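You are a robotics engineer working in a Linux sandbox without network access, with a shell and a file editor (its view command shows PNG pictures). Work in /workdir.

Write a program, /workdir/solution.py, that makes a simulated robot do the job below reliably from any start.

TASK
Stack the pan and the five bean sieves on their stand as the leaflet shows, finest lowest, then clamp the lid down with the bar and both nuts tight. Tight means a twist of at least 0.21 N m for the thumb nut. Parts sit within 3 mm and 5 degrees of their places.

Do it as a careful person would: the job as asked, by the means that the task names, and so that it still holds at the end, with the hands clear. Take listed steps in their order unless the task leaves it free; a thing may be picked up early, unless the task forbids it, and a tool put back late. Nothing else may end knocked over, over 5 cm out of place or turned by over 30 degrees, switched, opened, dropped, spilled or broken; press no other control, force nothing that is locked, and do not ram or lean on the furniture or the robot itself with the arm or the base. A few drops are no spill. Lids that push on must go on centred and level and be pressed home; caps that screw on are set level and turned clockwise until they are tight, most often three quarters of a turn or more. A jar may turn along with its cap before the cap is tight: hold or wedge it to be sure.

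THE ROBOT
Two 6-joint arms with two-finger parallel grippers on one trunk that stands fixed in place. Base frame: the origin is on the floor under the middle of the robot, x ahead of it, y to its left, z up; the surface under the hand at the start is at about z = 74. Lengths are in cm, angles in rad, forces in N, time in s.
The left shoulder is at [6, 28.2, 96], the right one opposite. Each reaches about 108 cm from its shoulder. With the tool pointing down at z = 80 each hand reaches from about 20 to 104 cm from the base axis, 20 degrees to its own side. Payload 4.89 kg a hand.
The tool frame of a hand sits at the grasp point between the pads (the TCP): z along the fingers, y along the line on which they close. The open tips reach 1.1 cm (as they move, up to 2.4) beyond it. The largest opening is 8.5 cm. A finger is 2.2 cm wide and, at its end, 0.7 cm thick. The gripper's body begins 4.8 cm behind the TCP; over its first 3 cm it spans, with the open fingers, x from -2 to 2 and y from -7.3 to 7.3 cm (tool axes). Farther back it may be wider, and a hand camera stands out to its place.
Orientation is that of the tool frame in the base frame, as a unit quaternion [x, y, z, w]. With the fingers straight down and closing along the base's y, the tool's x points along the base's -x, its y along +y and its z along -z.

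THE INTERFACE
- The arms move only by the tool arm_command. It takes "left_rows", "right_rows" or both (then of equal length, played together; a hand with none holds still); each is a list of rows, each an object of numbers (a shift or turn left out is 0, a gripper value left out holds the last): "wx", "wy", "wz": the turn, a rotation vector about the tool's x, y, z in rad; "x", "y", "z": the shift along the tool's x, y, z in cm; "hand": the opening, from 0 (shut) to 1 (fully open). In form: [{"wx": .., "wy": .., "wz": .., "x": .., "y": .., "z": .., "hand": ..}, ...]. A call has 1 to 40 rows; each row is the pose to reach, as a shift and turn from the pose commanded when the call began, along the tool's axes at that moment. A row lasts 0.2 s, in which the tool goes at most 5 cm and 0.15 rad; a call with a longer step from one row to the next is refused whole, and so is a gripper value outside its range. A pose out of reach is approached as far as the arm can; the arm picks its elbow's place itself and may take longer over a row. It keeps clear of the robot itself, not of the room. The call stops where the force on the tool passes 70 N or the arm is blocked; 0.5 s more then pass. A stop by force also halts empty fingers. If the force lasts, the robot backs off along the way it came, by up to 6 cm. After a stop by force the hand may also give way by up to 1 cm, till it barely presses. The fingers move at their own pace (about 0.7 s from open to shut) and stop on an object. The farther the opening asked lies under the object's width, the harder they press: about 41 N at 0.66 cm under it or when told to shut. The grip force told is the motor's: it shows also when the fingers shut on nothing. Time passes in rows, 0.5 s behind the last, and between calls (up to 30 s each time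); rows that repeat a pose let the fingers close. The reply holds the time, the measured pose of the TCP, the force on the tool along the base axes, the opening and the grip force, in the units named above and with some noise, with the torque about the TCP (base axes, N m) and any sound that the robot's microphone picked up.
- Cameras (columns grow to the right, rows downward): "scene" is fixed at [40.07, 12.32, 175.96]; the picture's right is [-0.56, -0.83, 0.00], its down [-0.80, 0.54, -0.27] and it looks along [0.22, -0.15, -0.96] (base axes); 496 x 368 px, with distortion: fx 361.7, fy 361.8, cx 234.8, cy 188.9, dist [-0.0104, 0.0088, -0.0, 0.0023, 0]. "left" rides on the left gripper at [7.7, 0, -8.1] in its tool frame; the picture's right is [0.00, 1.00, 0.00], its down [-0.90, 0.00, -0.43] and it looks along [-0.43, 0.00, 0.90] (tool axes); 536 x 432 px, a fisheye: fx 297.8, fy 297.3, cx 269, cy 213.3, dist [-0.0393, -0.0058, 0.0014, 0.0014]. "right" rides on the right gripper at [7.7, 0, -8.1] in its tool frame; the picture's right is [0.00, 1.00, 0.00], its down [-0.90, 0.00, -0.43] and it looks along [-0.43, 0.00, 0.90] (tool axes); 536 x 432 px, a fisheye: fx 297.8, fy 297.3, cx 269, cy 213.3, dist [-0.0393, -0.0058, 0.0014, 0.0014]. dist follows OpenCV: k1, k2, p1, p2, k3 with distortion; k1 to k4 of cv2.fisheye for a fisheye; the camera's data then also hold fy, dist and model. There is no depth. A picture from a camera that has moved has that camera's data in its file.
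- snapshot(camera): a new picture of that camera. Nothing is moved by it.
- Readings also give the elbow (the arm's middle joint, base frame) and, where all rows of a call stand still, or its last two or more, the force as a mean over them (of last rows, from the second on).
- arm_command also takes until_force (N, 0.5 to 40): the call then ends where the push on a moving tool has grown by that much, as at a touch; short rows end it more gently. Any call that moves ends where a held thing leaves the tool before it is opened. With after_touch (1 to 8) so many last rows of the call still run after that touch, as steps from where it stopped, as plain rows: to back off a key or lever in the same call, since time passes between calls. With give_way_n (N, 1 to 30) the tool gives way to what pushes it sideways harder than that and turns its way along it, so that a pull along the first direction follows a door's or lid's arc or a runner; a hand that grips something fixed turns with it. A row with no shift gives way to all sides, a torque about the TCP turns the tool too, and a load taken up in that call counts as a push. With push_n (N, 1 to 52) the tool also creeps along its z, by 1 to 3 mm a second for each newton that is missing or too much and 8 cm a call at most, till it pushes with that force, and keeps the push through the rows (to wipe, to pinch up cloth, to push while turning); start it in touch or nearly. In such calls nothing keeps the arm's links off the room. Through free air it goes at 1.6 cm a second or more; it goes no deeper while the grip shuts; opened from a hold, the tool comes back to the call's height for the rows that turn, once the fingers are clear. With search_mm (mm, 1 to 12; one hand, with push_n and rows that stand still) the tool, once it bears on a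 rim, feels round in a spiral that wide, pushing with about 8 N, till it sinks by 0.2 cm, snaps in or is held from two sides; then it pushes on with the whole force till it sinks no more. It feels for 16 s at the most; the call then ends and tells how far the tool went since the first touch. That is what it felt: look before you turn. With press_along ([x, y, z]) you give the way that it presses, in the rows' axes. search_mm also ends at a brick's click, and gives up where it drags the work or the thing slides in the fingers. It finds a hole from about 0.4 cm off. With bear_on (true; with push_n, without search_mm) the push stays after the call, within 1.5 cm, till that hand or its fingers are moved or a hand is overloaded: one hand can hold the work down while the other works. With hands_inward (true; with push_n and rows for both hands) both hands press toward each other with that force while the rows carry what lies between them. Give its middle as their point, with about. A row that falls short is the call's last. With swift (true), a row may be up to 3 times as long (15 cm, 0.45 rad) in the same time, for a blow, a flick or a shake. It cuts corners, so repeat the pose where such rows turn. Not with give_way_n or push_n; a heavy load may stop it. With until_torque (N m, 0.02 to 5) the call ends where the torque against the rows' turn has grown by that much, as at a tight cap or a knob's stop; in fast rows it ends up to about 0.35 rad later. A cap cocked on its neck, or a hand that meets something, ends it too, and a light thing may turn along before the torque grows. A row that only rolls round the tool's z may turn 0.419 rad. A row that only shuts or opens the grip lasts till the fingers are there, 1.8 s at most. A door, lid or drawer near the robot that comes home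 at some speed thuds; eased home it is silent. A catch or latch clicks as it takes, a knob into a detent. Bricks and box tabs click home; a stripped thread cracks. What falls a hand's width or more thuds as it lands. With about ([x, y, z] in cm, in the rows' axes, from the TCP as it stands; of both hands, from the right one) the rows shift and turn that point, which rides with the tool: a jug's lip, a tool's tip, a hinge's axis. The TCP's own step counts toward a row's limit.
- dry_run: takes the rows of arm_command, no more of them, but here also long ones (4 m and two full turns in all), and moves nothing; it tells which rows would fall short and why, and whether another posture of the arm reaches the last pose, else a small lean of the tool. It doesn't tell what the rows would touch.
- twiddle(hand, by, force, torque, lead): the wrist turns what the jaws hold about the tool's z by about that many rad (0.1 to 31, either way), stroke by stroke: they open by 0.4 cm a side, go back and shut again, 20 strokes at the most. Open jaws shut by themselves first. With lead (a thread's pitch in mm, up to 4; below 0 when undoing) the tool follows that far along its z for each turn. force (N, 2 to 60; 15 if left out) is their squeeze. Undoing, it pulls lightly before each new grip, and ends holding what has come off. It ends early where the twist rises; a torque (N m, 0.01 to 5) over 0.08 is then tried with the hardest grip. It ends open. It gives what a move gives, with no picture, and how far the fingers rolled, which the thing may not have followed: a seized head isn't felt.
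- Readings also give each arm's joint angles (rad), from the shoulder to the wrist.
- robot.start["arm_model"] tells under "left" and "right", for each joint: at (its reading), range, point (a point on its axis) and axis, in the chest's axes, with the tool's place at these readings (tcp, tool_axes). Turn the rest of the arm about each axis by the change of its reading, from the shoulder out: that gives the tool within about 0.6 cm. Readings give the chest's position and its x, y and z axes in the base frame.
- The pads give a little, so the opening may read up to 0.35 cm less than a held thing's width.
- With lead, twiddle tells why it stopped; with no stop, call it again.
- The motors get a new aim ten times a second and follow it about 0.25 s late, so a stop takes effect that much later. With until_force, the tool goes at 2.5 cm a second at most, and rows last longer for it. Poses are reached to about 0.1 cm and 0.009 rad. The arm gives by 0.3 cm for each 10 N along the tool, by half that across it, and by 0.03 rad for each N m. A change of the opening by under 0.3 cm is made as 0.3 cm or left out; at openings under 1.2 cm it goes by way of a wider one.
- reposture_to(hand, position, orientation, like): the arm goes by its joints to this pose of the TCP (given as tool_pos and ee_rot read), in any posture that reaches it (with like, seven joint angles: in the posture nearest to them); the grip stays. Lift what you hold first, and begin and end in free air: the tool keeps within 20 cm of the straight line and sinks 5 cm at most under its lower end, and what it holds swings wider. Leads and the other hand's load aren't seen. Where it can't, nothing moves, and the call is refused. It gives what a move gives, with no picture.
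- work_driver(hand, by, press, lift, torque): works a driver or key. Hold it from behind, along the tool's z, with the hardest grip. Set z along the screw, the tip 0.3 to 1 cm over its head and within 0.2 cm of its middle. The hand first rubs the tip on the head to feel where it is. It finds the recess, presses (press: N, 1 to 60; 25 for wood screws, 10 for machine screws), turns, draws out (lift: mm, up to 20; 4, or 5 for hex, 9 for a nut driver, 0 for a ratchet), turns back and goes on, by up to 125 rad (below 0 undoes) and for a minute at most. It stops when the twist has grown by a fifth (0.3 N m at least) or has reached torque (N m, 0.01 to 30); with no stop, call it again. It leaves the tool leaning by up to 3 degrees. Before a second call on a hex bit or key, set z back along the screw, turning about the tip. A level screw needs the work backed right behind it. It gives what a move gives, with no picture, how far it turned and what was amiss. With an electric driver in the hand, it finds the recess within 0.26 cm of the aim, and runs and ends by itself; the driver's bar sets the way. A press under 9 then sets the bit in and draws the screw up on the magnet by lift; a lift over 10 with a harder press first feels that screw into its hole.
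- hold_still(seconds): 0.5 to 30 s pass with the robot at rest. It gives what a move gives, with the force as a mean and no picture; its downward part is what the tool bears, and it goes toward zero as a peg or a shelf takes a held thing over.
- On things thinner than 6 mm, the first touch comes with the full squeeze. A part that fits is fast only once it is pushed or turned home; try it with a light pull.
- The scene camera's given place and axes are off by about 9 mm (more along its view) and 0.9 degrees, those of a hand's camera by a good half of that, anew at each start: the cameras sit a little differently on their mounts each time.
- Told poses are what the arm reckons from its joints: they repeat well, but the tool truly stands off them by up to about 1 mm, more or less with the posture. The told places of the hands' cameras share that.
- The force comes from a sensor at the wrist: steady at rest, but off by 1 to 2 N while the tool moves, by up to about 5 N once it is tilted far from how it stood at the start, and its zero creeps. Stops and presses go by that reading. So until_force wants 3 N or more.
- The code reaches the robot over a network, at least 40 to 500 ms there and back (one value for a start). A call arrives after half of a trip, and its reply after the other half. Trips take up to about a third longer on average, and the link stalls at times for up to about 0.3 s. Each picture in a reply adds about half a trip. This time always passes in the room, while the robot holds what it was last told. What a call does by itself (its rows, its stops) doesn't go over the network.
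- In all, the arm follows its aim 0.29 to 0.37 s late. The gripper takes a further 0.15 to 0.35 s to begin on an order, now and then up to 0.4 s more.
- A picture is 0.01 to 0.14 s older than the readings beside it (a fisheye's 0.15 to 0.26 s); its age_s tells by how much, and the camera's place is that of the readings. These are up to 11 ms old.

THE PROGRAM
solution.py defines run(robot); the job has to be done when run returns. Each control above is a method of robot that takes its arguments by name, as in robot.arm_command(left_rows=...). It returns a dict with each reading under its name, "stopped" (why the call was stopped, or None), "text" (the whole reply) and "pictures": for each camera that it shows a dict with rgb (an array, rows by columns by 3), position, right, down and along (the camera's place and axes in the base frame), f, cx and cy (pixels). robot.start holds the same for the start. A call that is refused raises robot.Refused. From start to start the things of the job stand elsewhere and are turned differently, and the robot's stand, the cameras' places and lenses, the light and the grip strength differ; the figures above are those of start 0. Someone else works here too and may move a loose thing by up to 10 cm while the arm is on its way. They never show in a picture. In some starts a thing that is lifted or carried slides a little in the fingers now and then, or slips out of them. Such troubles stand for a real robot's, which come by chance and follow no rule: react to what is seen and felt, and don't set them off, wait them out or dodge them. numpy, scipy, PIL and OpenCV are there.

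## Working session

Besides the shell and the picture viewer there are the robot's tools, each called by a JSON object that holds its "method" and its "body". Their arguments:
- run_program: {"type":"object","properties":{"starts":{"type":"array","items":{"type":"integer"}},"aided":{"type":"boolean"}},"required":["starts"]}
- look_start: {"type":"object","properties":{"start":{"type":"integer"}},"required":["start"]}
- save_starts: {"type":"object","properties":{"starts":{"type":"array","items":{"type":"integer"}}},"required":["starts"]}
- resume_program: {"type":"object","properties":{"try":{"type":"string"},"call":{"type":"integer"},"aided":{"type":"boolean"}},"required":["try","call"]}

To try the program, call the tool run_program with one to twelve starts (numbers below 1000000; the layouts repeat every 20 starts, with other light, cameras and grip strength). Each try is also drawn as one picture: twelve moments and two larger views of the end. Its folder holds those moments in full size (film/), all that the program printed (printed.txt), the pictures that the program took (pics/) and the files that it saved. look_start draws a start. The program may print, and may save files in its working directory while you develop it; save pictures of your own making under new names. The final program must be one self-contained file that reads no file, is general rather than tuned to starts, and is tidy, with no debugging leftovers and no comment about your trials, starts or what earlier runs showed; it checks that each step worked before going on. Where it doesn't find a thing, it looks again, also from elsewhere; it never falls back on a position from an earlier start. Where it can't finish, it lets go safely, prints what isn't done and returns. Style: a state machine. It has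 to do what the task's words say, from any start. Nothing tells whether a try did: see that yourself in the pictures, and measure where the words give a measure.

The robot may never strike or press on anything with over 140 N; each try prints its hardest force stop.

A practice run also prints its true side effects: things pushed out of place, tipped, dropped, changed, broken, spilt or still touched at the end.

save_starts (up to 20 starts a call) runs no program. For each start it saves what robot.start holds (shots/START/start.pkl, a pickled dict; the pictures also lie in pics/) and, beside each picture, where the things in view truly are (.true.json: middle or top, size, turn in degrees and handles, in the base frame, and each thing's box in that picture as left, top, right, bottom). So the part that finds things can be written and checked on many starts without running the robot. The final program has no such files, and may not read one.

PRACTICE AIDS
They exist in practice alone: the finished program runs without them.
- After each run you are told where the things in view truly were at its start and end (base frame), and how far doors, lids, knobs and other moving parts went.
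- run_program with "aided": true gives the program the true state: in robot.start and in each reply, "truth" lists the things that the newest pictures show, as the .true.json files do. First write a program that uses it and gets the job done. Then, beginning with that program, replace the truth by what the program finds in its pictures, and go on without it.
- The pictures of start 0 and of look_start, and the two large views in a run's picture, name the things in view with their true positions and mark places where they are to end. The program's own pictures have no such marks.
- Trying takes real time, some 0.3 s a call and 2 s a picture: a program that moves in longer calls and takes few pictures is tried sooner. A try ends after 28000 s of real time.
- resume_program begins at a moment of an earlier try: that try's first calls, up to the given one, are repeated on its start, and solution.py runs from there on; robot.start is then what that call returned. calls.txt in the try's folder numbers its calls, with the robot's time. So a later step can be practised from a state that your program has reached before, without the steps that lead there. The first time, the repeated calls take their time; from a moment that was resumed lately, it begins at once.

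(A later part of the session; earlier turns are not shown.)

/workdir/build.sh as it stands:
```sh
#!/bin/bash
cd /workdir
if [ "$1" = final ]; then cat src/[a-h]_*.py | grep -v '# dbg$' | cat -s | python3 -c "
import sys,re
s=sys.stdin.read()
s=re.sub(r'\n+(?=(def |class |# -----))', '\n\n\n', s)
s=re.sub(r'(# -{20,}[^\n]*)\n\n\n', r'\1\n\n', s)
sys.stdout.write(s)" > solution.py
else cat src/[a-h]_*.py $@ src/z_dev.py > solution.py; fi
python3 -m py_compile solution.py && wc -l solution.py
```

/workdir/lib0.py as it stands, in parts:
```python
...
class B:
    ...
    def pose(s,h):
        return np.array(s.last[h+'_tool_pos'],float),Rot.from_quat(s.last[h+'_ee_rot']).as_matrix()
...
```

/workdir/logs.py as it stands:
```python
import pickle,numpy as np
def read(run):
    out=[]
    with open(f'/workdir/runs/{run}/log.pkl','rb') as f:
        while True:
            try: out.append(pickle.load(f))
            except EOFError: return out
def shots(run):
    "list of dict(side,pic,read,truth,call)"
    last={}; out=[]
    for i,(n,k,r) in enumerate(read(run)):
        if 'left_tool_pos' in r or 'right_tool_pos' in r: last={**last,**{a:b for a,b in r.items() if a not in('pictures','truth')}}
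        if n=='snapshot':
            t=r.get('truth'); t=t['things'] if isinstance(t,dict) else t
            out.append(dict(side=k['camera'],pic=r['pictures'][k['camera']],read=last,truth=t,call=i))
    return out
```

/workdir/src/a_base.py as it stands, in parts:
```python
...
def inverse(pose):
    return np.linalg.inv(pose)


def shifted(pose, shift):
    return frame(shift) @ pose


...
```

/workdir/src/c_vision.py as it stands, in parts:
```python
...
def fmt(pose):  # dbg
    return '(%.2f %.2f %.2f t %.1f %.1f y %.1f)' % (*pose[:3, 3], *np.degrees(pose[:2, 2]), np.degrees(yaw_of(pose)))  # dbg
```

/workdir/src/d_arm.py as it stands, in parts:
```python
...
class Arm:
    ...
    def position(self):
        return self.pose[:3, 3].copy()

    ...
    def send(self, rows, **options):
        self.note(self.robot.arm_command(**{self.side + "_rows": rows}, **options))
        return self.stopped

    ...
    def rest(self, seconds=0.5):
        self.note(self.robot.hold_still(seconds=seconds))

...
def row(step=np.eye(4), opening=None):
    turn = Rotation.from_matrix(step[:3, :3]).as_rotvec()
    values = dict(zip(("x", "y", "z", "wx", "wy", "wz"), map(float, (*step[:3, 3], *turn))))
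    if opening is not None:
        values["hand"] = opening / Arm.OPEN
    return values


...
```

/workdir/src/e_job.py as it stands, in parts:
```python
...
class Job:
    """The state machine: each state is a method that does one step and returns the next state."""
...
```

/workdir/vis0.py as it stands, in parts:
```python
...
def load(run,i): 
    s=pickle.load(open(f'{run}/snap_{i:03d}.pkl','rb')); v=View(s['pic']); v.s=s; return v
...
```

```bash
cd /workdir && python3 - <<'E'
from logs import *
def things(r):
    t=r.get('truth'); return t['things'] if isinstance(t,dict) else t
for run,name in (('013_start25','yellow'),('013_start30','red'),('013_start33','nut')):
    L=read(run)
    for i,(n,k,r) in enumerate(L):
        if 'left the tool' in (r.get('stopped') or ''):
            side='left' if 'left_rows' in k else 'right'
            print(run,i)
            for j in range(i-4,i+8):
                n,k,r=L[j]
                t=[(x['centre'],x['foot_top_z'],{a:b for a,b in x.items() if a not in('name','centre','foot_top_z','box','size','yaw')}) for x in (things(r) or []) if name in x['name']]
                print('  ',j,n,len(k.get(side+'_rows',[])), r.get('clock'), r.get(side+'_tool_pos'), r.get(side+'_width'), t, [l for l in r['text'].split('\n') if 'sound' in l or 'heard' in l or 'thud' in l])
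E
```

```text
013_start25 112
   108 arm_command 2 202.1 [80.97, 18.22, 77.75] 0.43 [([85.3, 20.8, 75.8], [74.0, 77.6], {'tilt': 0})] []
   109 hold_still 0 203.4 [80.97, 18.22, 77.75] 0.43 [([85.3, 20.8, 75.8], [74.0, 77.6], {'tilt': 0})] []
   110 snapshot 0 None None None [([85.3, 20.8, 75.8], [74.0, 77.6], {'tilt': 0})] []
   111 arm_command 5 205.7 [81.02, 18.2, 80.0] 0.0 [([85.4, 20.8, 75.8], [74.0, 77.6], {'tilt': 0})] []
   112 arm_command 19 207.0 [80.97, 18.2, 84.31] 0.0 [([85.4, 20.8, 75.8], [74.0, 77.6], {'tilt': 0})] []
   113 hold_still 0 208.3 [80.98, 18.2, 84.31] 0.0 [([85.4, 20.8, 75.8], [74.0, 77.6], {'tilt': 0})] []
   114 arm_command 2 210.4 [80.98, 18.2, 84.32] 2.09 [([85.4, 20.8, 75.8], [74.0, 77.6], {'tilt': 0})] []
   115 arm_command 7 212.7 [80.95, 18.17, 103.49] 2.09 [([85.4, 20.8, 75.8], [74.0, 77.6], {'tilt': 0})] []
   116 arm_command 11 215.8 [80.02, 20.95, 108.03] 8.53 [([85.4, 20.8, 75.8], [74.0, 77.6], {'tilt': 0})] []
   117 hold_still 0 217.1 [80.02, 20.95, 108.02] 8.53 [([85.4, 20.8, 75.8], [74.0, 77.6], {'tilt': 0})] []
   118 snapshot 0 None None None [([85.4, 20.8, 75.8], [74.0, 77.6], {'tilt': 0})] []
   119 arm_command 14 221.6 [80.83, 18.27, 86.79] 2.0 [([85.4, 20.8, 75.8], [74.0, 77.6], {'tilt': 0})] []
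013_start30 164
   160 arm_command 2 280.5 [44.02, 12.48, 77.83] 0.45 [([42.7, 7.5, 75.8], [74.0, 77.6], {'tilt': 0})] []
   161 hold_still 0 281.7 [44.02, 12.48, 77.83] 0.45 [([42.7, 7.5, 75.8], [74.0, 77.6], {'tilt': 0})] []
   162 snapshot 0 None None None [([42.7, 7.5, 75.8], [74.0, 77.6], {'tilt': 0})] []
   163 arm_command 4 283.8 [43.93, 12.47, 79.77] 0.45 [([42.6, 7.5, 77.8], [75.9, 79.6], {'tilt': 1})] []
   164 arm_command 18 286.9 [52.42, 4.71, 103.55] 0.0 [([44.0, 5.0, 75.8], [74.0, 77.6], {'tilt': 0})] ['heard: thud']
   165 hold_still 0 288.1 [52.43, 4.7, 103.55] 0.0 [([44.0, 5.0, 75.8], [74.0, 77.6], {'tilt': 0})] []
   166 arm_command 2 289.8 [52.43, 4.7, 103.55] 2.07 [([44.0, 5.0, 75.8], [74.0, 77.6], {'tilt': 0})] []
   167 arm_command 5 291.6 [47.68, 0.06, 108.01] 8.48 [([44.0, 5.0, 75.8], [74.0, 77.6], {'tilt': 0})] []
   168 hold_still 0 292.8 [47.7, 0.06, 108.01] 8.48 [([44.0, 5.0, 75.8], [74.0, 77.6], {'tilt': 0})] []
   169 snapshot 0 None None None [([44.0, 5.0, 75.8], [74.0, 77.6], {'tilt': 0})] []
   170 arm_command 9 296.4 [44.05, 10.29, 86.75] 1.99 [([44.0, 5.0, 75.8], [74.0, 77.6], {'tilt': 0})] []
   171 hold_still 0 297.6 [44.03, 10.29, 86.77] 1.99 [([44.0, 5.0, 75.8], [74.0, 77.6], {'tilt': 0})] []
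013_start33 251
   247 arm_command 2 436.4 [46.27, 6.05, 76.82] 2.97 [([63.0, -11.8, 96.0], [95.2, 96.8], {'tilt': 0}), ([46.2, 5.9, 74.8], [74.0, 75.6], {'tilt': 0})] []
   248 hold_still 0 437.5 [46.27, 6.05, 76.82] 2.97 [([63.0, -11.8, 96.0], [95.2, 96.8], {'tilt': 0}), ([46.2, 5.9, 74.8], [74.0, 75.6], {'tilt': 0})] []
   249 snapshot 0 None None None [([63.0, -11.8, 96.0], [95.2, 96.8], {'tilt': 0}), ([46.2, 5.9, 74.8], [74.0, 75.6], {'tilt': 0})] []
   250 arm_command 4 439.2 [46.16, 5.96, 78.75] 2.97 [([63.0, -11.8, 96.0], [95.2, 96.8], {'tilt': 0}), ([46.1, 5.8, 76.7], [75.9, 77.5], {'tilt': 1})] []
   251 arm_command 15 440.8 [46.14, 5.99, 91.79] 0.0 [([63.0, -11.8, 96.0], [95.2, 96.8], {'tilt': 0}), ([45.3, 6.1, 74.8], [74.0, 75.6], {'tilt': 0})] []
   252 hold_still 0 442.0 [46.15, 5.99, 91.78] 0.0 [([63.0, -11.8, 96.0], [95.2, 96.8], {'tilt': 0}), ([45.3, 6.1, 74.8], [74.0, 75.6], {'tilt': 0})] []
   253 arm_command 2 443.7 [46.15, 5.99, 91.78] 4.17 [([63.0, -11.8, 96.0], [95.2, 96.8], {'tilt': 0}), ([45.3, 6.1, 74.8], [74.0, 75.6], {'tilt': 0})] []
   254 arm_command 5 445.4 [46.12, 5.94, 103.53] 4.17 [([63.0, -11.8, 96.0], [95.2, 96.8], {'tilt': 0}), ([45.3, 6.1, 74.8], [74.0, 75.6], {'tilt': 0})] []
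   255 arm_command 14 448.9 [39.88, -45.97, 107.87] 4.17 [([63.0, -11.8, 96.0], [95.2, 96.8], {'tilt': 0}), ([45.3, 6.1, 74.8], [74.0, 75.6], {'tilt': 0})] []
   256 arm_command 0 451.9 [39.89, -45.97, 107.87] 4.17 [([63.0, -11.8, 96.0], [95.2, 96.8], {'tilt': 0}), ([45.3, 6.1, 74.8], [74.0, 75.6], {'tilt': 0})] []
   257 hold_still 0 453.0 [39.9, -45.98, 107.87] 4.17 [([63.0, -11.8, 96.0], [95.2, 96.8], {'tilt': 0}), ([45.3, 6.1, 74.8], [74.0, 75.6], {'tilt': 0})] []
   258 snapshot 0 None None None [([63.0, -11.8, 96.0], [95.2, 96.8], {'tilt': 0}), ([45.3, 6.1, 74.8], [74.0, 75.6], {'tilt': 0})] []
```

```bash
cd /workdir && for r in 22 28 23; do python3 t12.py 013_start$r 2>&1 | awk '/asked 2.60|asked -0.[6-9]/ || n++<6' | head -24 | cut -c1-135; done
```

```text
013_start22
226 t430 nut -2 rows 21 asked 2.60 hand 0.00 nut 0.00 sum 0.00 z 95.9 tw 0.04 w 3.0 g 28.4 [-4.5, -2.9, 5.0] 
227 t432 nut -2 rows 5 asked 0.00 hand 0.00 nut 0.00 sum 0.00 z 95.9 tw 0.03 w 3.0 g 29.0 [-2.6, -1.7, -5.3] 
228 t433 nut -2 rows 2 asked 0.00 hand 0.00 nut 0.00 sum 0.00 z 95.9 tw 0.01 w 3.0 g 29.2 [-4.0, -2.7, 3.0] 
230 t442 nut -2 rows 17 asked -0.68 hand 5.60 nut 5.59 sum 5.59 z 95.8 tw 0.02 w 3.0 g 17.5 [0.0, 3.0, -0.3] 
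232 t452 nut -2 rows 17 asked -0.68 hand 5.60 nut 5.55 sum 11.14 z 95.7 tw 0.03 w 2.9 g 16.4 [-0.6, -0.5, 0.1] 
234 t462 nut -2 rows 17 asked -0.68 hand 5.60 nut 5.60 sum 16.74 z 95.5 tw 0.02 w 2.97 g 19.0 [-1.2, -3.2, -0.2] 
236 t471 nut -2 rows 17 asked -0.67 hand 5.61 nut 5.60 sum 22.34 z 95.4 tw 0.01 w 3.0 g 16.6 [0.0, 3.0, -0.3] 
238 t481 nut -2 rows 17 asked -0.67 hand 5.61 nut 5.55 sum 27.89 z 95.3 tw 0.03 w 2.9 g 16.9 [0.3, -0.6, -0.3] 
240 t491 nut -2 rows 16 asked -0.88 hand 5.40 nut 3.04 sum 30.93 z 95.3 tw 0.06 w 2.97 g 16.2 [-2.0, 0.9, 0.1] 
252 t518 nut 1 rows 18 asked -0.51 hand -0.12 nut -0.00 sum -0.00 z 100.5 tw -0.02 w 2.9 g 28.5 [0.0, -0.4, -0.3] 
255 t521 nut 1 rows 4 asked -0.01 hand -0.01 nut -0.00 sum -0.00 z 99.8 tw 0.01 w 2.9 g 28.8 [0.0, 0.3, -0.9] 
258 t525 nut 1 rows 5 asked 0.00 hand 0.00 nut 0.00 sum -0.00 z 96.8 tw 0.00 w 2.9 g 28.8 [0.0, 0.2, -0.4] 
260 t532 nut 1 rows 21 asked 2.60 hand 2.60 nut 2.60 sum 2.58 z 95.9 tw 0.03 w 2.9 g 28.9 [-0.9, -3.3, 5.4] 
264 t546 nut 1 rows 17 asked -0.68 hand 5.61 nut 5.43 sum 8.01 z 95.8 tw 0.03 w 2.87 g 15.3 [-6.6, -4.5, 0.6] 
266 t555 nut 1 rows 17 asked -0.68 hand 5.60 nut 5.60 sum 13.63 z 95.7 tw 0.01 w 2.97 g 16.7 [-0.1, 0.7, -0.3] 
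268 t565 nut 1 rows 17 asked -0.68 hand 5.60 nut 5.60 sum 19.23 z 95.6 tw 0.03 w 3.0 g 16.6 [-0.3, 0.3, 0.2] 
270 t575 nut 1 rows 17 asked -0.68 hand 5.61 nut 5.55 sum 24.78 z 95.4 tw 0.03 w 2.9 g 18.4 [-0.5, 0.1, -0.5] 
272 t585 nut 1 rows 17 asked -0.68 hand 5.61 nut 5.60 sum 30.39 z 95.3 tw 0.02 w 2.97 g 19.2 [-0.4, 0.2, -0.1] 
274 t595 nut 1 rows 16 asked -0.88 hand 5.40 nut 3.18 sum 33.56 z 95.3 tw 0.03 w 2.97 g 15.9 [-1.0, 0.2, -0.2] 
013_start28
229 t369 nut -6 rows 21 asked 2.60 hand 0.00 nut 0.00 sum 0.00 z 95.9 tw 0.05 w 2.92 g 30.9 [-0.8, 0.3, 4.8] 
230 t371 nut -6 rows 5 asked 0.00 hand 0.00 nut 0.00 sum 0.00 z 95.9 tw 0.05 w 2.92 g 31.1 [-0.4, 0.3, -8.3] 
231 t372 nut -6 rows 2 asked 0.00 hand 0.00 nut 0.00 sum 0.00 z 95.9 tw 0.03 w 2.92 g 31.2 [-1.1, 0.1, 2.4] 
233 t381 nut -6 rows 17 asked -0.68 hand 5.60 nut 5.60 sum 5.60 z 95.8 tw 0.03 w 2.99 g 18.0 [0.4, -0.4, 0.1] 
235 t390 nut -6 rows 17 asked -0.68 hand 5.61 nut 5.59 sum 11.19 z 95.7 tw 0.04 w 2.92 g 17.1 [-1.1, 2.8, 0.1] 
237 t399 nut -6 rows 17 asked -0.68 hand 5.60 nut 5.62 sum 16.81 z 95.5 tw 0.05 w 2.97 g 17.9 [-0.7, -0.3, 0.5] 
239 t409 nut -6 rows 17 asked -0.67 hand 5.61 nut 5.60 sum 22.41 z 95.4 tw 0.02 w 2.99 g 17.4 [0.6, -0.7, 0.8] 
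241 t418 nut -6 rows 17 asked -0.68 hand 5.61 nut 5.52 sum 27.93 z 95.3 tw 0.07 w 2.92 g 16.6 [-3.2, -1.8, 1.4] 
243 t427 nut -6 rows 16 asked -0.88 hand 5.40 nut 3.12 sum 31.07 z 95.3 tw 0.19 w 2.99 g 18.8 [-0.9, 1.0, -0.3] 
256 t452 nut -2 rows 18 asked -0.52 hand -0.05 nut 0.00 sum 0.00 z 100.6 tw 0.01 w 2.99 g 30.8 [-0.1, -0.2, -1.2] 
259 t455 nut -3 rows 4 asked 0.01 hand -0.00 nut 0.00 sum 0.00 z 99.8 tw 0.05 w 2.99 g 30.8 [0.3, 0.6, -0.4] 
262 t458 nut -3 rows 5 asked -0.00 hand 0.00 nut 0.00 sum 0.00 z 96.9 tw 0.00 w 2.99 g 31.0 [-0.7, 0.7, -0.1] 
264 t465 nut -3 rows 21 asked 2.60 hand 2.60 nut 2.58 sum 2.58 z 95.9 tw 0.06 w 2.99 g 31.3 [-5.9, -5.3, 5.4] 
268 t477 nut -3 rows 17 asked -0.68 hand 5.61 nut 5.50 sum 8.08 z 95.8 tw 0.05 w 2.88 g 15.9 [-3.9, 0.7, 0.0] 
270 t486 nut -3 rows 17 asked -0.68 hand 5.60 nut 5.60 sum 13.70 z 95.7 tw 0.06 w 2.97 g 17.5 [-2.9, -1.4, 0.5] 
272 t496 nut -3 rows 17 asked -0.68 hand 5.60 nut 5.59 sum 19.29 z 95.6 tw 0.04 w 2.99 g 17.9 [0.8, 0.1, -0.2] 
274 t505 nut -3 rows 17 asked -0.68 hand 5.60 nut 5.57 sum 24.85 z 95.4 tw 0.04 w 2.92 g 16.8 [0.3, -0.7, 0.4] 
276 t514 nut -3 rows 17 asked -0.68 hand 5.60 nut 5.60 sum 30.46 z 95.3 tw 0.05 w 2.97 g 17.2 [0.6, 0.7, -0.3] 
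278 t524 nut -3 rows 16 asked -0.88 hand 5.40 nut 3.11 sum 33.56 z 95.3 tw 0.04 w 2.92 g 16.2 [-0.7, 0.9, -0.2] 
013_start23
224 t410 nut -3 rows 21 asked 2.60 hand 0.00 nut 0.00 sum 0.00 z 95.9 tw 0.05 w 2.93 g 28.7 [1.0, -0.3, 6.6] 
225 t412 nut -3 rows 5 asked 0.00 hand 0.00 nut 0.00 sum 0.00 z 95.9 tw 0.05 w 2.93 g 28.5 [3.4, 1.1, -6.2] 
226 t414 nut -3 rows 2 asked 0.00 hand 0.00 nut 0.00 sum 0.00 z 95.9 tw 0.04 w 2.93 g 28.7 [2.0, 0.3, 2.0] 
228 t423 nut -3 rows 17 asked -0.68 hand 5.60 nut 5.60 sum 5.60 z 95.8 tw 0.04 w 3.0 g 18.9 [2.1, -3.1, -0.3] 
230 t433 nut -3 rows 17 asked -0.68 hand 5.61 nut 5.59 sum 11.19 z 95.7 tw 0.03 w 2.95 g 17.1 [-0.6, -0.5, -0.2] 
232 t442 nut -3 rows 17 asked -0.69 hand 5.59 nut 5.60 sum 16.79 z 95.5 tw 0.04 w 2.88 g 16.8 [-0.3, -0.5, 0.6] 
234 t452 nut -3 rows 17 asked -0.68 hand 5.61 nut 5.60 sum 22.39 z 95.4 tw 0.04 w 2.95 g 18.5 [2.4, 3.0, 0.4] 
236 t461 nut -3 rows 17 asked -0.67 hand 5.61 nut 5.41 sum 27.80 z 95.3 tw 0.05 w 2.88 g 17.0 [-5.0, -4.6, 1.5] 
238 t471 nut -3 rows 16 asked -0.87 hand 5.41 nut 5.39 sum 33.20 z 95.2 tw 0.03 w 2.95 g 19.4 [2.7, 1.3, -0.6] 
251 t498 nut 1 rows 17 asked -0.55 hand -0.22 nut 0.00 sum 0.00 z 100.8 tw 0.01 w 2.93 g 28.8 [0.0, -0.6, 0.0] 
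254 t502 nut 0 rows 4 asked -0.00 hand -0.00 nut -0.00 sum -0.00 z 99.8 tw 0.02 w 2.93 g 28.9 [0.4, -1.2, -0.4] 
257 t506 nut 0 rows 5 asked -0.00 hand -0.01 nut 0.00 sum -0.00 z 96.8 tw 0.02 w 2.93 g 28.8 [0.0, -1.6, 0.1] 
266 t522 nut 0 rows 21 asked 2.60 hand 2.59 nut 2.58 sum 2.58 z 95.9 tw 0.05 w 2.93 g 28.7 [4.4, 3.2, 5.7] 
270 t535 nut 0 rows 17 asked -0.68 hand 5.60 nut 5.53 sum 8.12 z 95.8 tw 0.05 w 2.88 g 16.7 [-0.5, -1.0, 0.4] 
272 t545 nut 0 rows 17 asked -0.68 hand 5.60 nut 5.60 sum 13.72 z 95.7 tw 0.04 w 2.95 g 19.1 [-0.7, -1.1, 0.0] 
274 t554 nut 0 rows 17 asked -0.68 hand 5.61 nut 5.59 sum 19.30 z 95.6 tw 0.04 w 3.0 g 17.3 [-0.3, -0.6, -0.8] 
276 t564 nut 0 rows 17 asked -0.68 hand 5.60 nut 5.59 sum 24.89 z 95.4 tw 0.03 w 2.93 g 16.7 [1.8, -3.0, -0.5] 
278 t574 nut 0 rows 17 asked -0.68 hand 5.61 nut 5.71 sum 30.60 z 95.3 tw 0.04 w 2.93 g 17.7 [2.5, 2.0, 0.6] 
280 t583 nut 0 rows 16 asked -0.88 hand 5.41 nut 5.39 sum 35.99 z 95.2 tw 0.03 w 3.0 g 18.8 [-0.8, -0.9, 0.2] 
```

```bash
cd /workdir && python3 - <<'E'
from logs import *
def things(r):
    t=r.get('truth'); return (t['things'] if isinstance(t,dict) else t) or []
for s in (22,28,23,24,33):
    L=read(f'013_start{s}'); prev=None; print('---',s)
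    for i,(n,k,r) in enumerate(L):
        T=things(r); b=[x for x in T if 'clamp bar' in x['name']]
        if b and b[0]['centre'][2]>94 and b[0]['centre'][2]<96:
            cur=[(x['name'][-6:],x['centre'],x['foot_top_z'],x['tilt']) for x in T if any(w in x['name'] for w in('clamp bar','lid','red'))]
            if cur!=prev and i<330: print(i,cur)
            prev=cur
print([x for x in things(L[-1][2]) if 'nut' in x['name']][0])
E
grep -h "seated bar\|seated lid" runs/013_start{22,28,23,24,33}/printed.txt
```

```text
--- 22
204 [(' sieve', [62.2, -2.6, 91.8], [90.0, 93.6], 0), ('ve lid', [62.3, -2.6, 94.5], [92.8, 96.3], 0), ('mp bar', [62.3, -2.7, 94.7], [94.1, 95.3], 0)]
225 [(' sieve', [62.2, -2.6, 91.8], [90.0, 93.6], 0), ('ve lid', [62.2, -2.6, 94.5], [92.8, 96.3], 0), ('mp bar', [62.3, -2.7, 94.7], [94.1, 95.3], 0)]
232 [(' sieve', [62.2, -2.6, 91.8], [90.0, 93.6], 0), ('ve lid', [62.3, -2.6, 94.5], [92.8, 96.3], 0), ('mp bar', [62.3, -2.7, 94.7], [94.1, 95.3], 0)]
259 [(' sieve', [62.2, -2.7, 91.8], [90.0, 93.6], 0), ('ve lid', [62.3, -2.6, 94.5], [92.8, 96.3], 0), ('mp bar', [62.3, -2.7, 94.7], [94.1, 95.3], 0)]
261 [(' sieve', [62.2, -2.6, 91.8], [90.0, 93.6], 0), ('ve lid', [62.3, -2.6, 94.5], [92.8, 96.3], 0), ('mp bar', [62.3, -2.7, 94.7], [94.1, 95.3], 0)]
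274 [(' sieve', [62.2, -2.6, 91.8], [90.0, 93.6], 0), ('ve lid', [62.2, -2.6, 94.5], [92.8, 96.3], 0), ('mp bar', [62.2, -2.7, 94.7], [94.1, 95.3], 0)]
--- 28
200 [(' sieve', [64.9, -20.5, 91.8], [90.0, 93.6], 0), ('ve lid', [64.8, -20.5, 94.5], [92.8, 96.3], 0), ('mp bar', [64.9, -20.6, 94.7], [94.1, 95.3], 0)]
201 [(' sieve', [64.9, -20.5, 91.8], [90.0, 93.6], 0), ('ve lid', [64.8, -20.5, 94.5], [92.8, 96.3], 0), ('mp bar', [64.9, -20.6, 94.7], [94.0, 95.4], 3)]
243 [(' sieve', [64.9, -20.5, 91.8], [90.0, 93.6], 0), ('ve lid', [64.8, -20.5, 94.5], [92.8, 96.3], 0), ('mp bar', [64.9, -20.6, 94.7], [94.1, 95.3], 0)]
278 [(' sieve', [64.8, -20.5, 91.8], [90.0, 93.6], 0), ('ve lid', [64.8, -20.5, 94.5], [92.8, 96.3], 0), ('mp bar', [64.9, -20.6, 94.7], [94.1, 95.3], 0)]
--- 23
202 [(' sieve', [64.7, -6.3, 91.8], [90.0, 93.6], 0), ('ve lid', [64.7, -6.3, 94.5], [92.8, 96.3], 0), ('mp bar', [64.8, -6.3, 94.6], [94.0, 95.2], 0)]
223 [(' sieve', [64.6, -6.3, 91.8], [90.0, 93.6], 0), ('ve lid', [64.7, -6.3, 94.5], [92.8, 96.3], 0), ('mp bar', [64.7, -6.4, 94.6], [94.0, 95.2], 0)]
284 [(' sieve', [64.6, -6.3, 91.8], [90.0, 93.6], 0), ('ve lid', [64.7, -6.3, 94.5], [92.8, 96.3], 0), ('mp bar', [64.7, -6.3, 94.6], [94.0, 95.2], 0)]
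285 [(' sieve', [64.6, -6.3, 91.8], [90.0, 93.6], 0), ('ve lid', [64.7, -6.3, 94.5], [92.8, 96.3], 0), ('mp bar', [64.7, -6.3, 94.6], [93.9, 95.2], 0)]
--- 24
204 [(' sieve', [63.5, -0.5, 91.8], [90.0, 93.6], 0), ('ve lid', [63.5, -0.5, 94.5], [92.8, 96.3], 0), ('mp bar', [63.5, -0.4, 94.6], [94.0, 95.2], 0)]
225 [(' sieve', [63.4, -0.5, 91.8], [90.0, 93.6], 0), ('ve lid', [63.5, -0.5, 94.5], [92.8, 96.3], 0), ('mp bar', [63.5, -0.4, 94.6], [94.0, 95.2], 0)]
278 [(' sieve', [63.4, -0.5, 91.8], [90.0, 93.6], 0), ('ve lid', [63.5, -0.5, 94.5], [92.8, 96.3], 0), ('mp bar', [63.4, -0.4, 94.6], [94.0, 95.2], 0)]
279 [(' sieve', [63.4, -0.5, 91.8], [90.0, 93.6], 0), ('ve lid', [63.5, -0.5, 94.5], [92.8, 96.3], 0), ('mp bar', [63.4, -0.4, 94.6], [93.9, 95.2], 0)]
282 [(' sieve', [63.4, -0.4, 91.8], [90.0, 93.6], 0), ('ve lid', [63.4, -0.5, 94.5], [92.8, 96.3], 0), ('mp bar', [63.4, -0.4, 94.6], [93.9, 95.2], 0)]
285 [(' sieve', [63.4, -0.5, 91.8], [90.0, 93.6], 0), ('ve lid', [63.5, -0.5, 94.5], [92.8, 96.3], 0), ('mp bar', [63.4, -0.4, 94.6], [93.9, 95.2], 0)]
286 [(' sieve', [63.4, -0.4, 91.8], [90.0, 93.6], 0), ('ve lid', [63.4, -0.5, 94.5], [92.8, 96.3], 0), ('mp bar', [63.4, -0.4, 94.6], [93.9, 95.2], 0)]
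287 [(' sieve', [63.4, -0.5, 91.8], [90.0, 93.6], 0), ('ve lid', [63.4, -0.5, 94.5], [92.8, 96.3], 0), ('mp bar', [63.4, -0.4, 94.6], [93.9, 95.2], 0)]
288 [(' sieve', [63.4, -0.4, 91.8], [90.0, 93.6], 0), ('ve lid', [63.4, -0.5, 94.5], [92.8, 96.3], 0), ('mp bar', [63.4, -0.4, 94.6], [93.9, 95.2], 0)]
289 [(' sieve', [63.4, -0.5, 91.8], [90.0, 93.6], 0), ('ve lid', [63.4, -0.5, 94.5], [92.8, 96.3], 0), ('mp bar', [63.4, -0.4, 94.6], [93.9, 95.2], 0)]
290 [(' sieve', [63.4, -0.4, 91.8], [90.0, 93.6], 0), ('ve lid', [63.4, -0.5, 94.5], [92.8, 96.3], 0), ('mp bar', [63.4, -0.4, 94.6], [93.9, 95.2], 0)]
291 [(' sieve', [63.4, -0.5, 91.8], [90.0, 93.6], 0), ('ve lid', [63.4, -0.5, 94.5], [92.7, 96.3], 0), ('mp bar', [63.4, -0.4, 94.6], [93.9, 95.2], 0)]
292 [(' sieve', [63.4, -0.4, 91.8], [90.0, 93.6], 0), ('ve lid', [63.4, -0.5, 94.5], [92.7, 96.3], 0), ('mp bar', [63.4, -0.4, 94.6], [93.9, 95.2], 0)]
295 [(' sieve', [63.4, -0.4, 91.8], [89.9, 93.6], 0), ('ve lid', [63.4, -0.5, 94.5], [92.7, 96.3], 0), ('mp bar', [63.4, -0.4, 94.6], [93.9, 95.2], 0)]
--- 33
202 [(' sieve', [63.1, -4.2, 91.8], [90.0, 93.6], 0), ('ve lid', [63.1, -4.3, 94.5], [92.8, 96.3], 0), ('mp bar', [63.2, -4.2, 94.6], [94.0, 95.3], 1)]
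203 [(' sieve', [63.1, -4.2, 91.8], [90.0, 93.6], 0), ('ve lid', [63.1, -4.3, 94.5], [92.8, 96.3], 0), ('mp bar', [63.2, -4.2, 94.6], [94.0, 95.2], 0)]
294 [(' sieve', [63.1, -4.2, 91.8], [90.0, 93.6], 0), ('ve lid', [63.1, -4.2, 94.5], [92.8, 96.3], 0), ('mp bar', [63.1, -4.2, 94.6], [94.0, 95.2], 0)]
295 [(' sieve', [63.0, -4.2, 91.8], [90.0, 93.6], 0), ('ve lid', [63.1, -4.2, 94.5], [92.8, 96.3], 0), ('mp bar', [63.1, -4.2, 94.6], [93.9, 95.2], 0)]
299 [(' sieve', [63.1, -4.2, 91.8], [90.0, 93.6], 0), ('ve lid', [63.1, -4.2, 94.5], [92.8, 96.3], 0), ('mp bar', [63.1, -4.2, 94.6], [93.9, 95.2], 0)]
304 [(' sieve', [63.0, -4.2, 91.8], [90.0, 93.6], 0), ('ve lid', [63.1, -4.2, 94.5], [92.8, 96.3], 0), ('mp bar', [63.1, -4.2, 94.6], [93.9, 95.2], 0)]
316 [(' sieve', [63.0, -4.2, 91.8], [89.9, 93.6], 0), ('ve lid', [63.1, -4.2, 94.5], [92.8, 96.3], 0), ('mp bar', [63.1, -4.2, 94.6], [93.9, 95.2], 0)]
317 [(' sieve', [63.0, -4.2, 91.8], [90.0, 93.6], 0), ('ve lid', [63.1, -4.2, 94.5], [92.8, 96.3], 0), ('mp bar', [63.1, -4.2, 94.6], [93.9, 95.2], 0)]
318 [(' sieve', [63.0, -4.2, 91.8], [89.9, 93.6], 0), ('ve lid', [63.1, -4.2, 94.5], [92.7, 96.3], 0), ('mp bar', [63.1, -4.2, 94.6], [93.9, 95.2], 0)]
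319 [(' sieve', [63.0, -4.2, 91.8], [89.9, 93.6], 0), ('ve lid', [63.1, -4.2, 94.5], [92.8, 96.3], 0), ('mp bar', [63.1, -4.2, 94.6], [93.9, 95.2], 0)]
323 [(' sieve', [63.0, -4.2, 91.8], [90.0, 93.6], 0), ('ve lid', [63.1, -4.2, 94.5], [92.8, 96.3], 0), ('mp bar', [63.1, -4.2, 94.6], [93.9, 95.2], 0)]
324 [(' sieve', [63.0, -4.2, 91.8], [89.9, 93.6], 0), ('ve lid', [63.1, -4.2, 94.5], [92.8, 96.3], 0), ('mp bar', [63.1, -4.2, 94.6], [93.9, 95.2], 0)]
{'name': 'thumb nut', 'centre': [63.0, -11.8, 96.0], 'size': [3.0, 3.0, 1.6], 'yaw': 47.0, 'tilt': 0, 'foot_top_z': [95.2, 96.8]}
      seated lid (0.17 0.09 0.07 t -0.1 -0.1 y -0.0) 0.8545454545454545
      seated bar (0.10 0.06 0.06 t -0.5 0.0 y -0.4) 0.9212121212121213
      seated lid (-0.02 0.10 0.06 t -0.1 -0.2 y -0.0) 0.8796296296296297
      seated bar (-0.11 -0.05 0.04 t 0.7 -0.8 y 0.1) 0.9308176100628931
      seated lid (0.09 0.08 0.06 t -0.2 -0.1 y -0.0) 0.8715596330275229
      seated bar (0.11 0.02 -0.07 t -0.5 -0.3 y 0.1) 0.906832298136646
      seated lid (0.03 -0.04 0.05 t -0.0 0.2 y -0.0) 0.908256880733945
      seated bar (0.07 -0.04 -0.02 t -0.4 -0.2 y 0.2) 0.925
      seated lid (-0.02 0.06 0.04 t 0.0 -0.3 y 0.0) 0.8
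      seated bar (0.00 -0.04 0.04 t -0.4 -0.2 y -0.2) 0.9363057324840764
```

View /workdir/runs/013_start22/film.png

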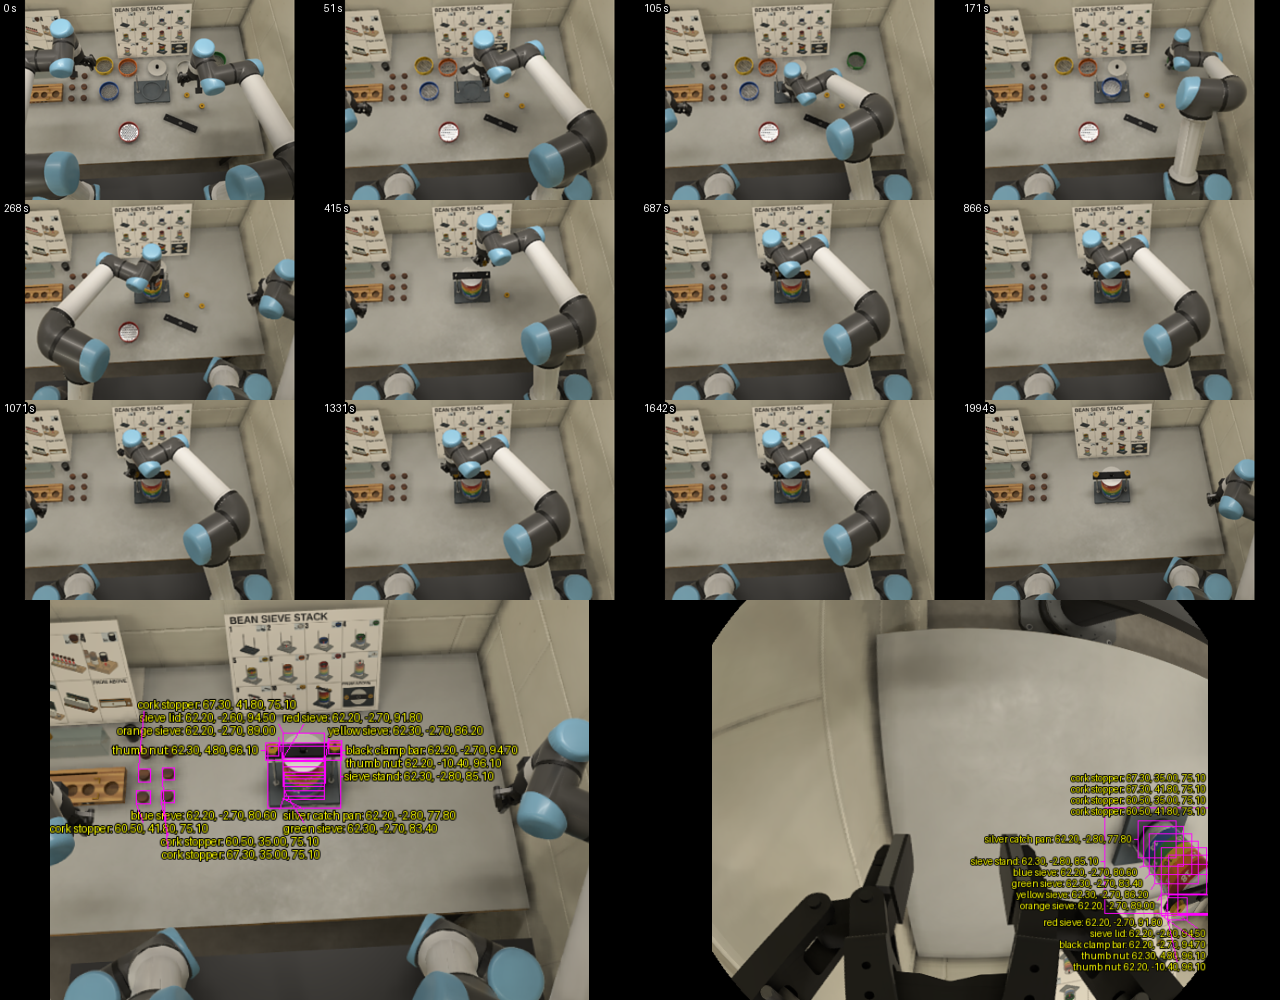

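```bash
cd /workdir && python3 - <<'E'
from logs import *
import glob,os
def things(r):
    t=r.get('truth'); return (t['things'] if isinstance(t,dict) else t) or []
for run in sorted(os.listdir('runs')):
    if not os.path.exists(f'runs/{run}/log.pkl'): continue
    L=read(run); last=None; first=None
    for i,(n,k,r) in enumerate(L):
        T=things(r); b=[x for x in T if 'clamp bar' in x['name']]; s=[x for x in T if 'sieve stand' in x['name']]; l=[x for x in T if 'sieve lid' in x['name']]
        if b and s and l and 94<b[0]['centre'][2]<95:
            last=(i,b[0]['centre'],b[0]['foot_top_z'],b[0]['yaw'],b[0]['tilt'],'stand',s[0]['centre'][:2],s[0]['yaw'],'lid',l[0]['centre'][:2],l[0]['foot_top_z'])
            first=first or last
    if last: print(run,first, b and b[0]['size'])
E
for s in 22 28 23 24; do grep -A8 "== lower bar" runs/013_start$s/printed.txt | grep "touched\|in hand" | cut -c1-150; done
```

```text
008_start0 (236, [69.1, -9.1, 94.6], [94.0, 95.3], -94.0, 0, 'stand', [69.0, -9.0], -94.0, 'lid', [69.0, -9.0], [92.8, 96.3]) [18.4, 3.4, 1.2]
008_start2 (236, [62.4, -2.7, 94.6], [94.0, 95.3], -90.0, 0, 'stand', [62.3, -2.8], -90.0, 'lid', [62.2, -2.8], [92.8, 96.3]) [18.4, 3.4, 1.2]
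008_start3 (247, [64.7, -6.4, 94.6], [94.0, 95.2], -88.0, 0, 'stand', [64.8, -6.4], -88.0, 'lid', [64.6, -6.5], [92.8, 96.3]) [18.4, 3.4, 1.2]
008_start5 (246, [69.6, -10.0, 94.6], [94.0, 95.2], -90.0, 0, 'stand', [69.5, -10.0], -90.0, 'lid', [69.5, -10.0], [92.8, 96.3]) [18.4, 3.4, 1.2]
009_start0 (0, [69.0, -9.1, 94.6], [94.0, 95.2], -94.0, 0, 'stand', [69.0, -9.0], -94.0, 'lid', [69.0, -9.0], [92.8, 96.3]) [18.4, 3.4, 1.2]
010_start0 (0, [69.0, -9.1, 94.6], [94.0, 95.2], -94.0, 0, 'stand', [69.0, -9.0], -94.0, 'lid', [69.0, -9.0], [92.8, 96.3]) [18.4, 3.4, 1.2]
012_start21 (210, [68.5, -10.3, 94.6], [94.0, 95.2], -91.0, 0, 'stand', [68.4, -10.3], -91.0, 'lid', [68.4, -10.3], [92.8, 96.3]) [18.4, 3.4, 1.2]
012_start27 (209, [58.2, -21.4, 94.6], [94.0, 95.3], -88.0, 0, 'stand', [58.1, -21.4], -88.0, 'lid', [58.2, -21.4], [92.8, 96.3]) [18.4, 3.4, 1.2]
012_start29 (214, [69.5, -4.9, 94.6], [94.0, 95.2], 90.0, 0, 'stand', [69.5, -5.0], -90.0, 'lid', [69.5, -4.8], [92.8, 96.3]) [18.4, 3.4, 1.2]
012_start38 (210, [58.5, -8.2, 94.7], [94.1, 95.3], -93.0, 0, 'stand', [58.4, -8.3], -93.0, 'lid', [58.5, -8.3], [92.8, 96.3]) [18.4, 3.4, 1.2]
013_start22 (204, [62.3, -2.7, 94.7], [94.1, 95.3], -91.0, 0, 'stand', [62.3, -2.8], -90.0, 'lid', [62.3, -2.6], [92.8, 96.3]) [18.4, 3.4, 1.2]
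013_start23 (202, [64.8, -6.3, 94.6], [94.0, 95.2], -89.0, 0, 'stand', [64.8, -6.4], -88.0, 'lid', [64.7, -6.3], [92.8, 96.3]) [18.4, 3.4, 1.2]
013_start24 (204, [63.5, -0.4, 94.6], [94.0, 95.2], 83.0, 0, 'stand', [63.4, -0.5], -97.0, 'lid', [63.5, -0.5], [92.8, 96.3]) [18.4, 3.4, 1.2]
013_start25 (220, [69.4, -9.9, 94.6], [94.0, 95.2], -90.0, 0, 'stand', [69.5, -10.0], -90.0, 'lid', [69.3, -9.9], [92.8, 96.3]) [18.4, 3.4, 1.2]
013_start26 (202, [69.6, -5.0, 94.6], [94.0, 95.2], 90.0, 0, 'stand', [69.5, -5.0], -90.0, 'lid', [69.5, -5.0], [92.8, 96.3]) [18.4, 3.4, 1.2]
013_start28 (200, [64.9, -20.6, 94.7], [94.1, 95.3], -90.0, 0, 'stand', [64.8, -20.5], -90.0, 'lid', [64.8, -20.5], [92.8, 96.3]) [18.4, 3.4, 1.2]
013_start30 (229, [60.6, -10.6, 94.6], [94.0, 95.2], -180.0, 0, 'stand', [60.6, -10.6], 0.0, 'lid', [60.6, -10.5], [92.8, 96.3]) [18.4, 3.4, 1.2]
013_start33 (202, [63.2, -4.2, 94.6], [94.0, 95.3], 89.0, 1, 'stand', [63.1, -4.2], -91.0, 'lid', [63.1, -4.3], [92.8, 96.3]) [18.4, 3.4, 1.2]
      in hand bar (0.05 0.05 2.61 t -0.1 -0.2 y -179.9) 0.98 | loose (0.05 0.05 2.56 t -0.1 -0.4 y -179.9) 0.98 
      touched True short 0.07 [-0.02 -0.  ] [-0.3  0.   0.9]
      in hand bar (0.10 0.05 2.57 t 0.1 0.1 y 0.1) 0.98 | loose (0.10 0.04 2.52 t 0.1 0.4 y 0.1) 0.98 
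      touched True short 0.13 [ 0.05 -0.06] [-0.1  0.2  0.7]
      in hand bar (0.05 0.05 2.62 t -0.1 0.0 y -180.0) 0.95 | loose (0.05 0.05 2.62 t -0.3 -0.2 y -180.0) 0.94 
      touched True short 0.01 [0.03 0.02] [ 0.5 -0.2  0.6]
      in hand bar (0.11 0.04 2.53 t -0.0 0.1 y 180.0) 0.98 | loose (0.11 0.04 2.49 t 0.1 -0.1 y 180.0) 0.99 
      touched True short 0.04 [-0.    0.04] [ 0.1 -0.3  0.1]
```

```bash
cd /workdir && cat replay.py | head -40; ls -la runs/013_start28; head -5 runs/013_start28/calls.txt; sed -n 195,204p runs/013_start28/calls.txt | cut -c1-200; grep -n "== lower bar" -A8 runs/013_start28/printed.txt | cut -c1-160
```

```text
# feed logged replies to the program (valid only while it makes the same kinds of calls)
import sys,types,numpy as np,time
from logs import read
L=read(sys.argv[1])
class Refused(Exception): pass
class End(BaseException): pass
class R:
    start=L[0][2]; n=0; clock=0; Refused=Refused
    def __getattr__(s,name):
        def f(**k):
            i=s.n+1
            while i<len(L) and not(L[i][0]==name and (name!='snapshot' or L[i][1]==k)): i+=1
            if i>=len(L): raise End
            s.n=i; s.clock=L[i][2].get('clock',s.clock); return L[i][2]
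        return f
import glob
g={}
for f in sorted(glob.glob('/workdir/src/[a-h]_*.py')): exec(compile(open(f).read(),f,'exec'),g)
try: g['run'](R())
except End: print('end of log')
total 48364
drwxr-xr-x  4 agent agent     4096 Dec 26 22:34 .
drwxr-xr-x 34 agent agent     4096 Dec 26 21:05 ..
-rw-r--r--  1 agent agent    13806 Jan  1  1970 calls.txt
drwxr-xr-x  2 agent agent     4096 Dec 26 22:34 film
-rw-r--r--  1 agent agent  1226366 Jan  1  1970 film.png
-rw-r--r--  1 agent agent 48113206 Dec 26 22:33 log.pkl
drwxr-xr-x  2 agent agent     4096 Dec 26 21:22 pics
-rw-r--r--  1 agent agent    61986 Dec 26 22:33 printed.txt
-rw-r--r--  1 agent agent    71071 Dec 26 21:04 solution.py
1 2.4 s arm_command
2 3.5 s hold_still
3 3.6 s snapshot
4 4.7 s hold_still
5 4.8 s snapshot
195 316.0 s snapshot
196 318.2 s arm_command
197 319.3 s hold_still
198 319.4 s snapshot
199 321.3 s arm_command
200 325.1 s arm_command
201 326.6 s arm_command
202 328.2 s arm_command
203 329.3 s hold_still
204 329.4 s snapshot
160:== lower bar right t 315.9 call 195
161-      in hand bar (0.10 0.05 2.57 t 0.1 0.1 y 0.1) 0.98 | loose (0.10 0.04 2.52 t 0.1 0.4 y 0.1) 0.98 
162-   [200 t=325.1 arm_command stopped: stopped in row 16 (right hand): the force on the tool changed by as much as was asked; the commanded pose now lies on t
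163-      touched True short 0.13 [ 0.05 -0.06] [-0.1  0.2  0.7]
164-== inspect bar right t 325.1 call 200
165-      stand (64.85 -20.43 74.00 t 0.0 0.0 y 89.8) None
166-      seated bar (-0.11 -0.05 0.04 t 0.7 -0.8 y 0.1) 0.9308176100628931
167-== accept bar right t 329.3 call 204
168-== approach bar right t 329.3 call 204
```

```bash
cd /workdir && cat > src/z_dev.py <<'E'


# ---- development logging
import pickle as _pickle, time as _time, sys as _sys, io as _io
class _Logged:
    def __init__(s, robot):
        s._r = robot; s.start = robot.start; s.Refused = robot.Refused; s.n = 0; s.past = []
        if 'RESUME' in globals():
            with open('/workdir/runs/%s/log.pkl' % RESUME[0], 'rb') as f:
                s.past = [_pickle.load(f) for _ in range(RESUME[1] + 1)]
            s.start = s.past[0][2]; s.out = _sys.stdout; _sys.stdout = _io.StringIO()
        s.clock = s.start.get('clock')
        s.f = open('log.pkl', 'wb'); _pickle.dump(('start', {}, s.start), s.f); s.f.flush()
    def __getattr__(s, name):
        def call(**k):
            s.n += 1
            if s.n < len(s.past):
                was, _, r = s.past[s.n]
                if s.n == len(s.past) - 1 or was != name: _sys.stdout = s.out
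                assert was == name, (s.n, was, name)
            else: r = getattr(s._r, name)(**k)
            s.clock = r.get('clock', s.clock)
            _pickle.dump((name, k, r), s.f); s.f.flush()
            if r.get('stopped'): print('   [%d t=%s %s]' % (s.n, s.clock, r['stopped'][:90]))
            return r
        return call
_run = run
def run(robot):
    global _R
    _R = _Logged(robot); t = _time.time()
    try: _run(_R)
    finally: print('robot time', _R.clock, 'calls', _R.n, 'real', round(_time.time() - t), 'wall', _time.strftime('%H:%M:%S'), 'cpu', round(_time.process_time(), 1))
E
cat > src/t_bar.py <<'E'

RESUME = ('013_start28', 200)
_inspect = Job.inspect
def _probe(self):
    if self.part.kind != 'bar': return _inspect(self)
    arm = self.arm
    def truth():
        r = arm.robot.snapshot(camera=arm.side); t = r['truth']; t = t['things'] if isinstance(t, dict) else t
        return [(x['centre'], x['foot_top_z'], x['yaw'], x['tilt']) for x in t if 'clamp bar' in x['name'] or 'sieve stand' in x['name']]
    arm.rest(); home = arm.pose.copy(); print('home', fmt(home), arm.force, truth())
    arm.send([row()] * 4, push_n=5); print('pushed', fmt(arm.pose), arm.force)
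    for axis in ((-1, 0, 0), (0, 1, 0), (1, 0, 0), (0, -1, 0)):
        for d in (0.05, 0.1, 0.15, 0.2, 0.25, 0.1, 0):
            target = shifted(home, d * np.array(axis)); target[2, 3] = arm.position[2]
            arm.send([row(inverse(arm.pose) @ target)] * 3, push_n=5)
            print(axis, d, (arm.pose - home)[:3, 3].round(2), arm.force)
        print(truth())
    return None
Job.inspect = _probe
E
./build.sh src/t_bar.py
```

```text
1499 solution.py
```

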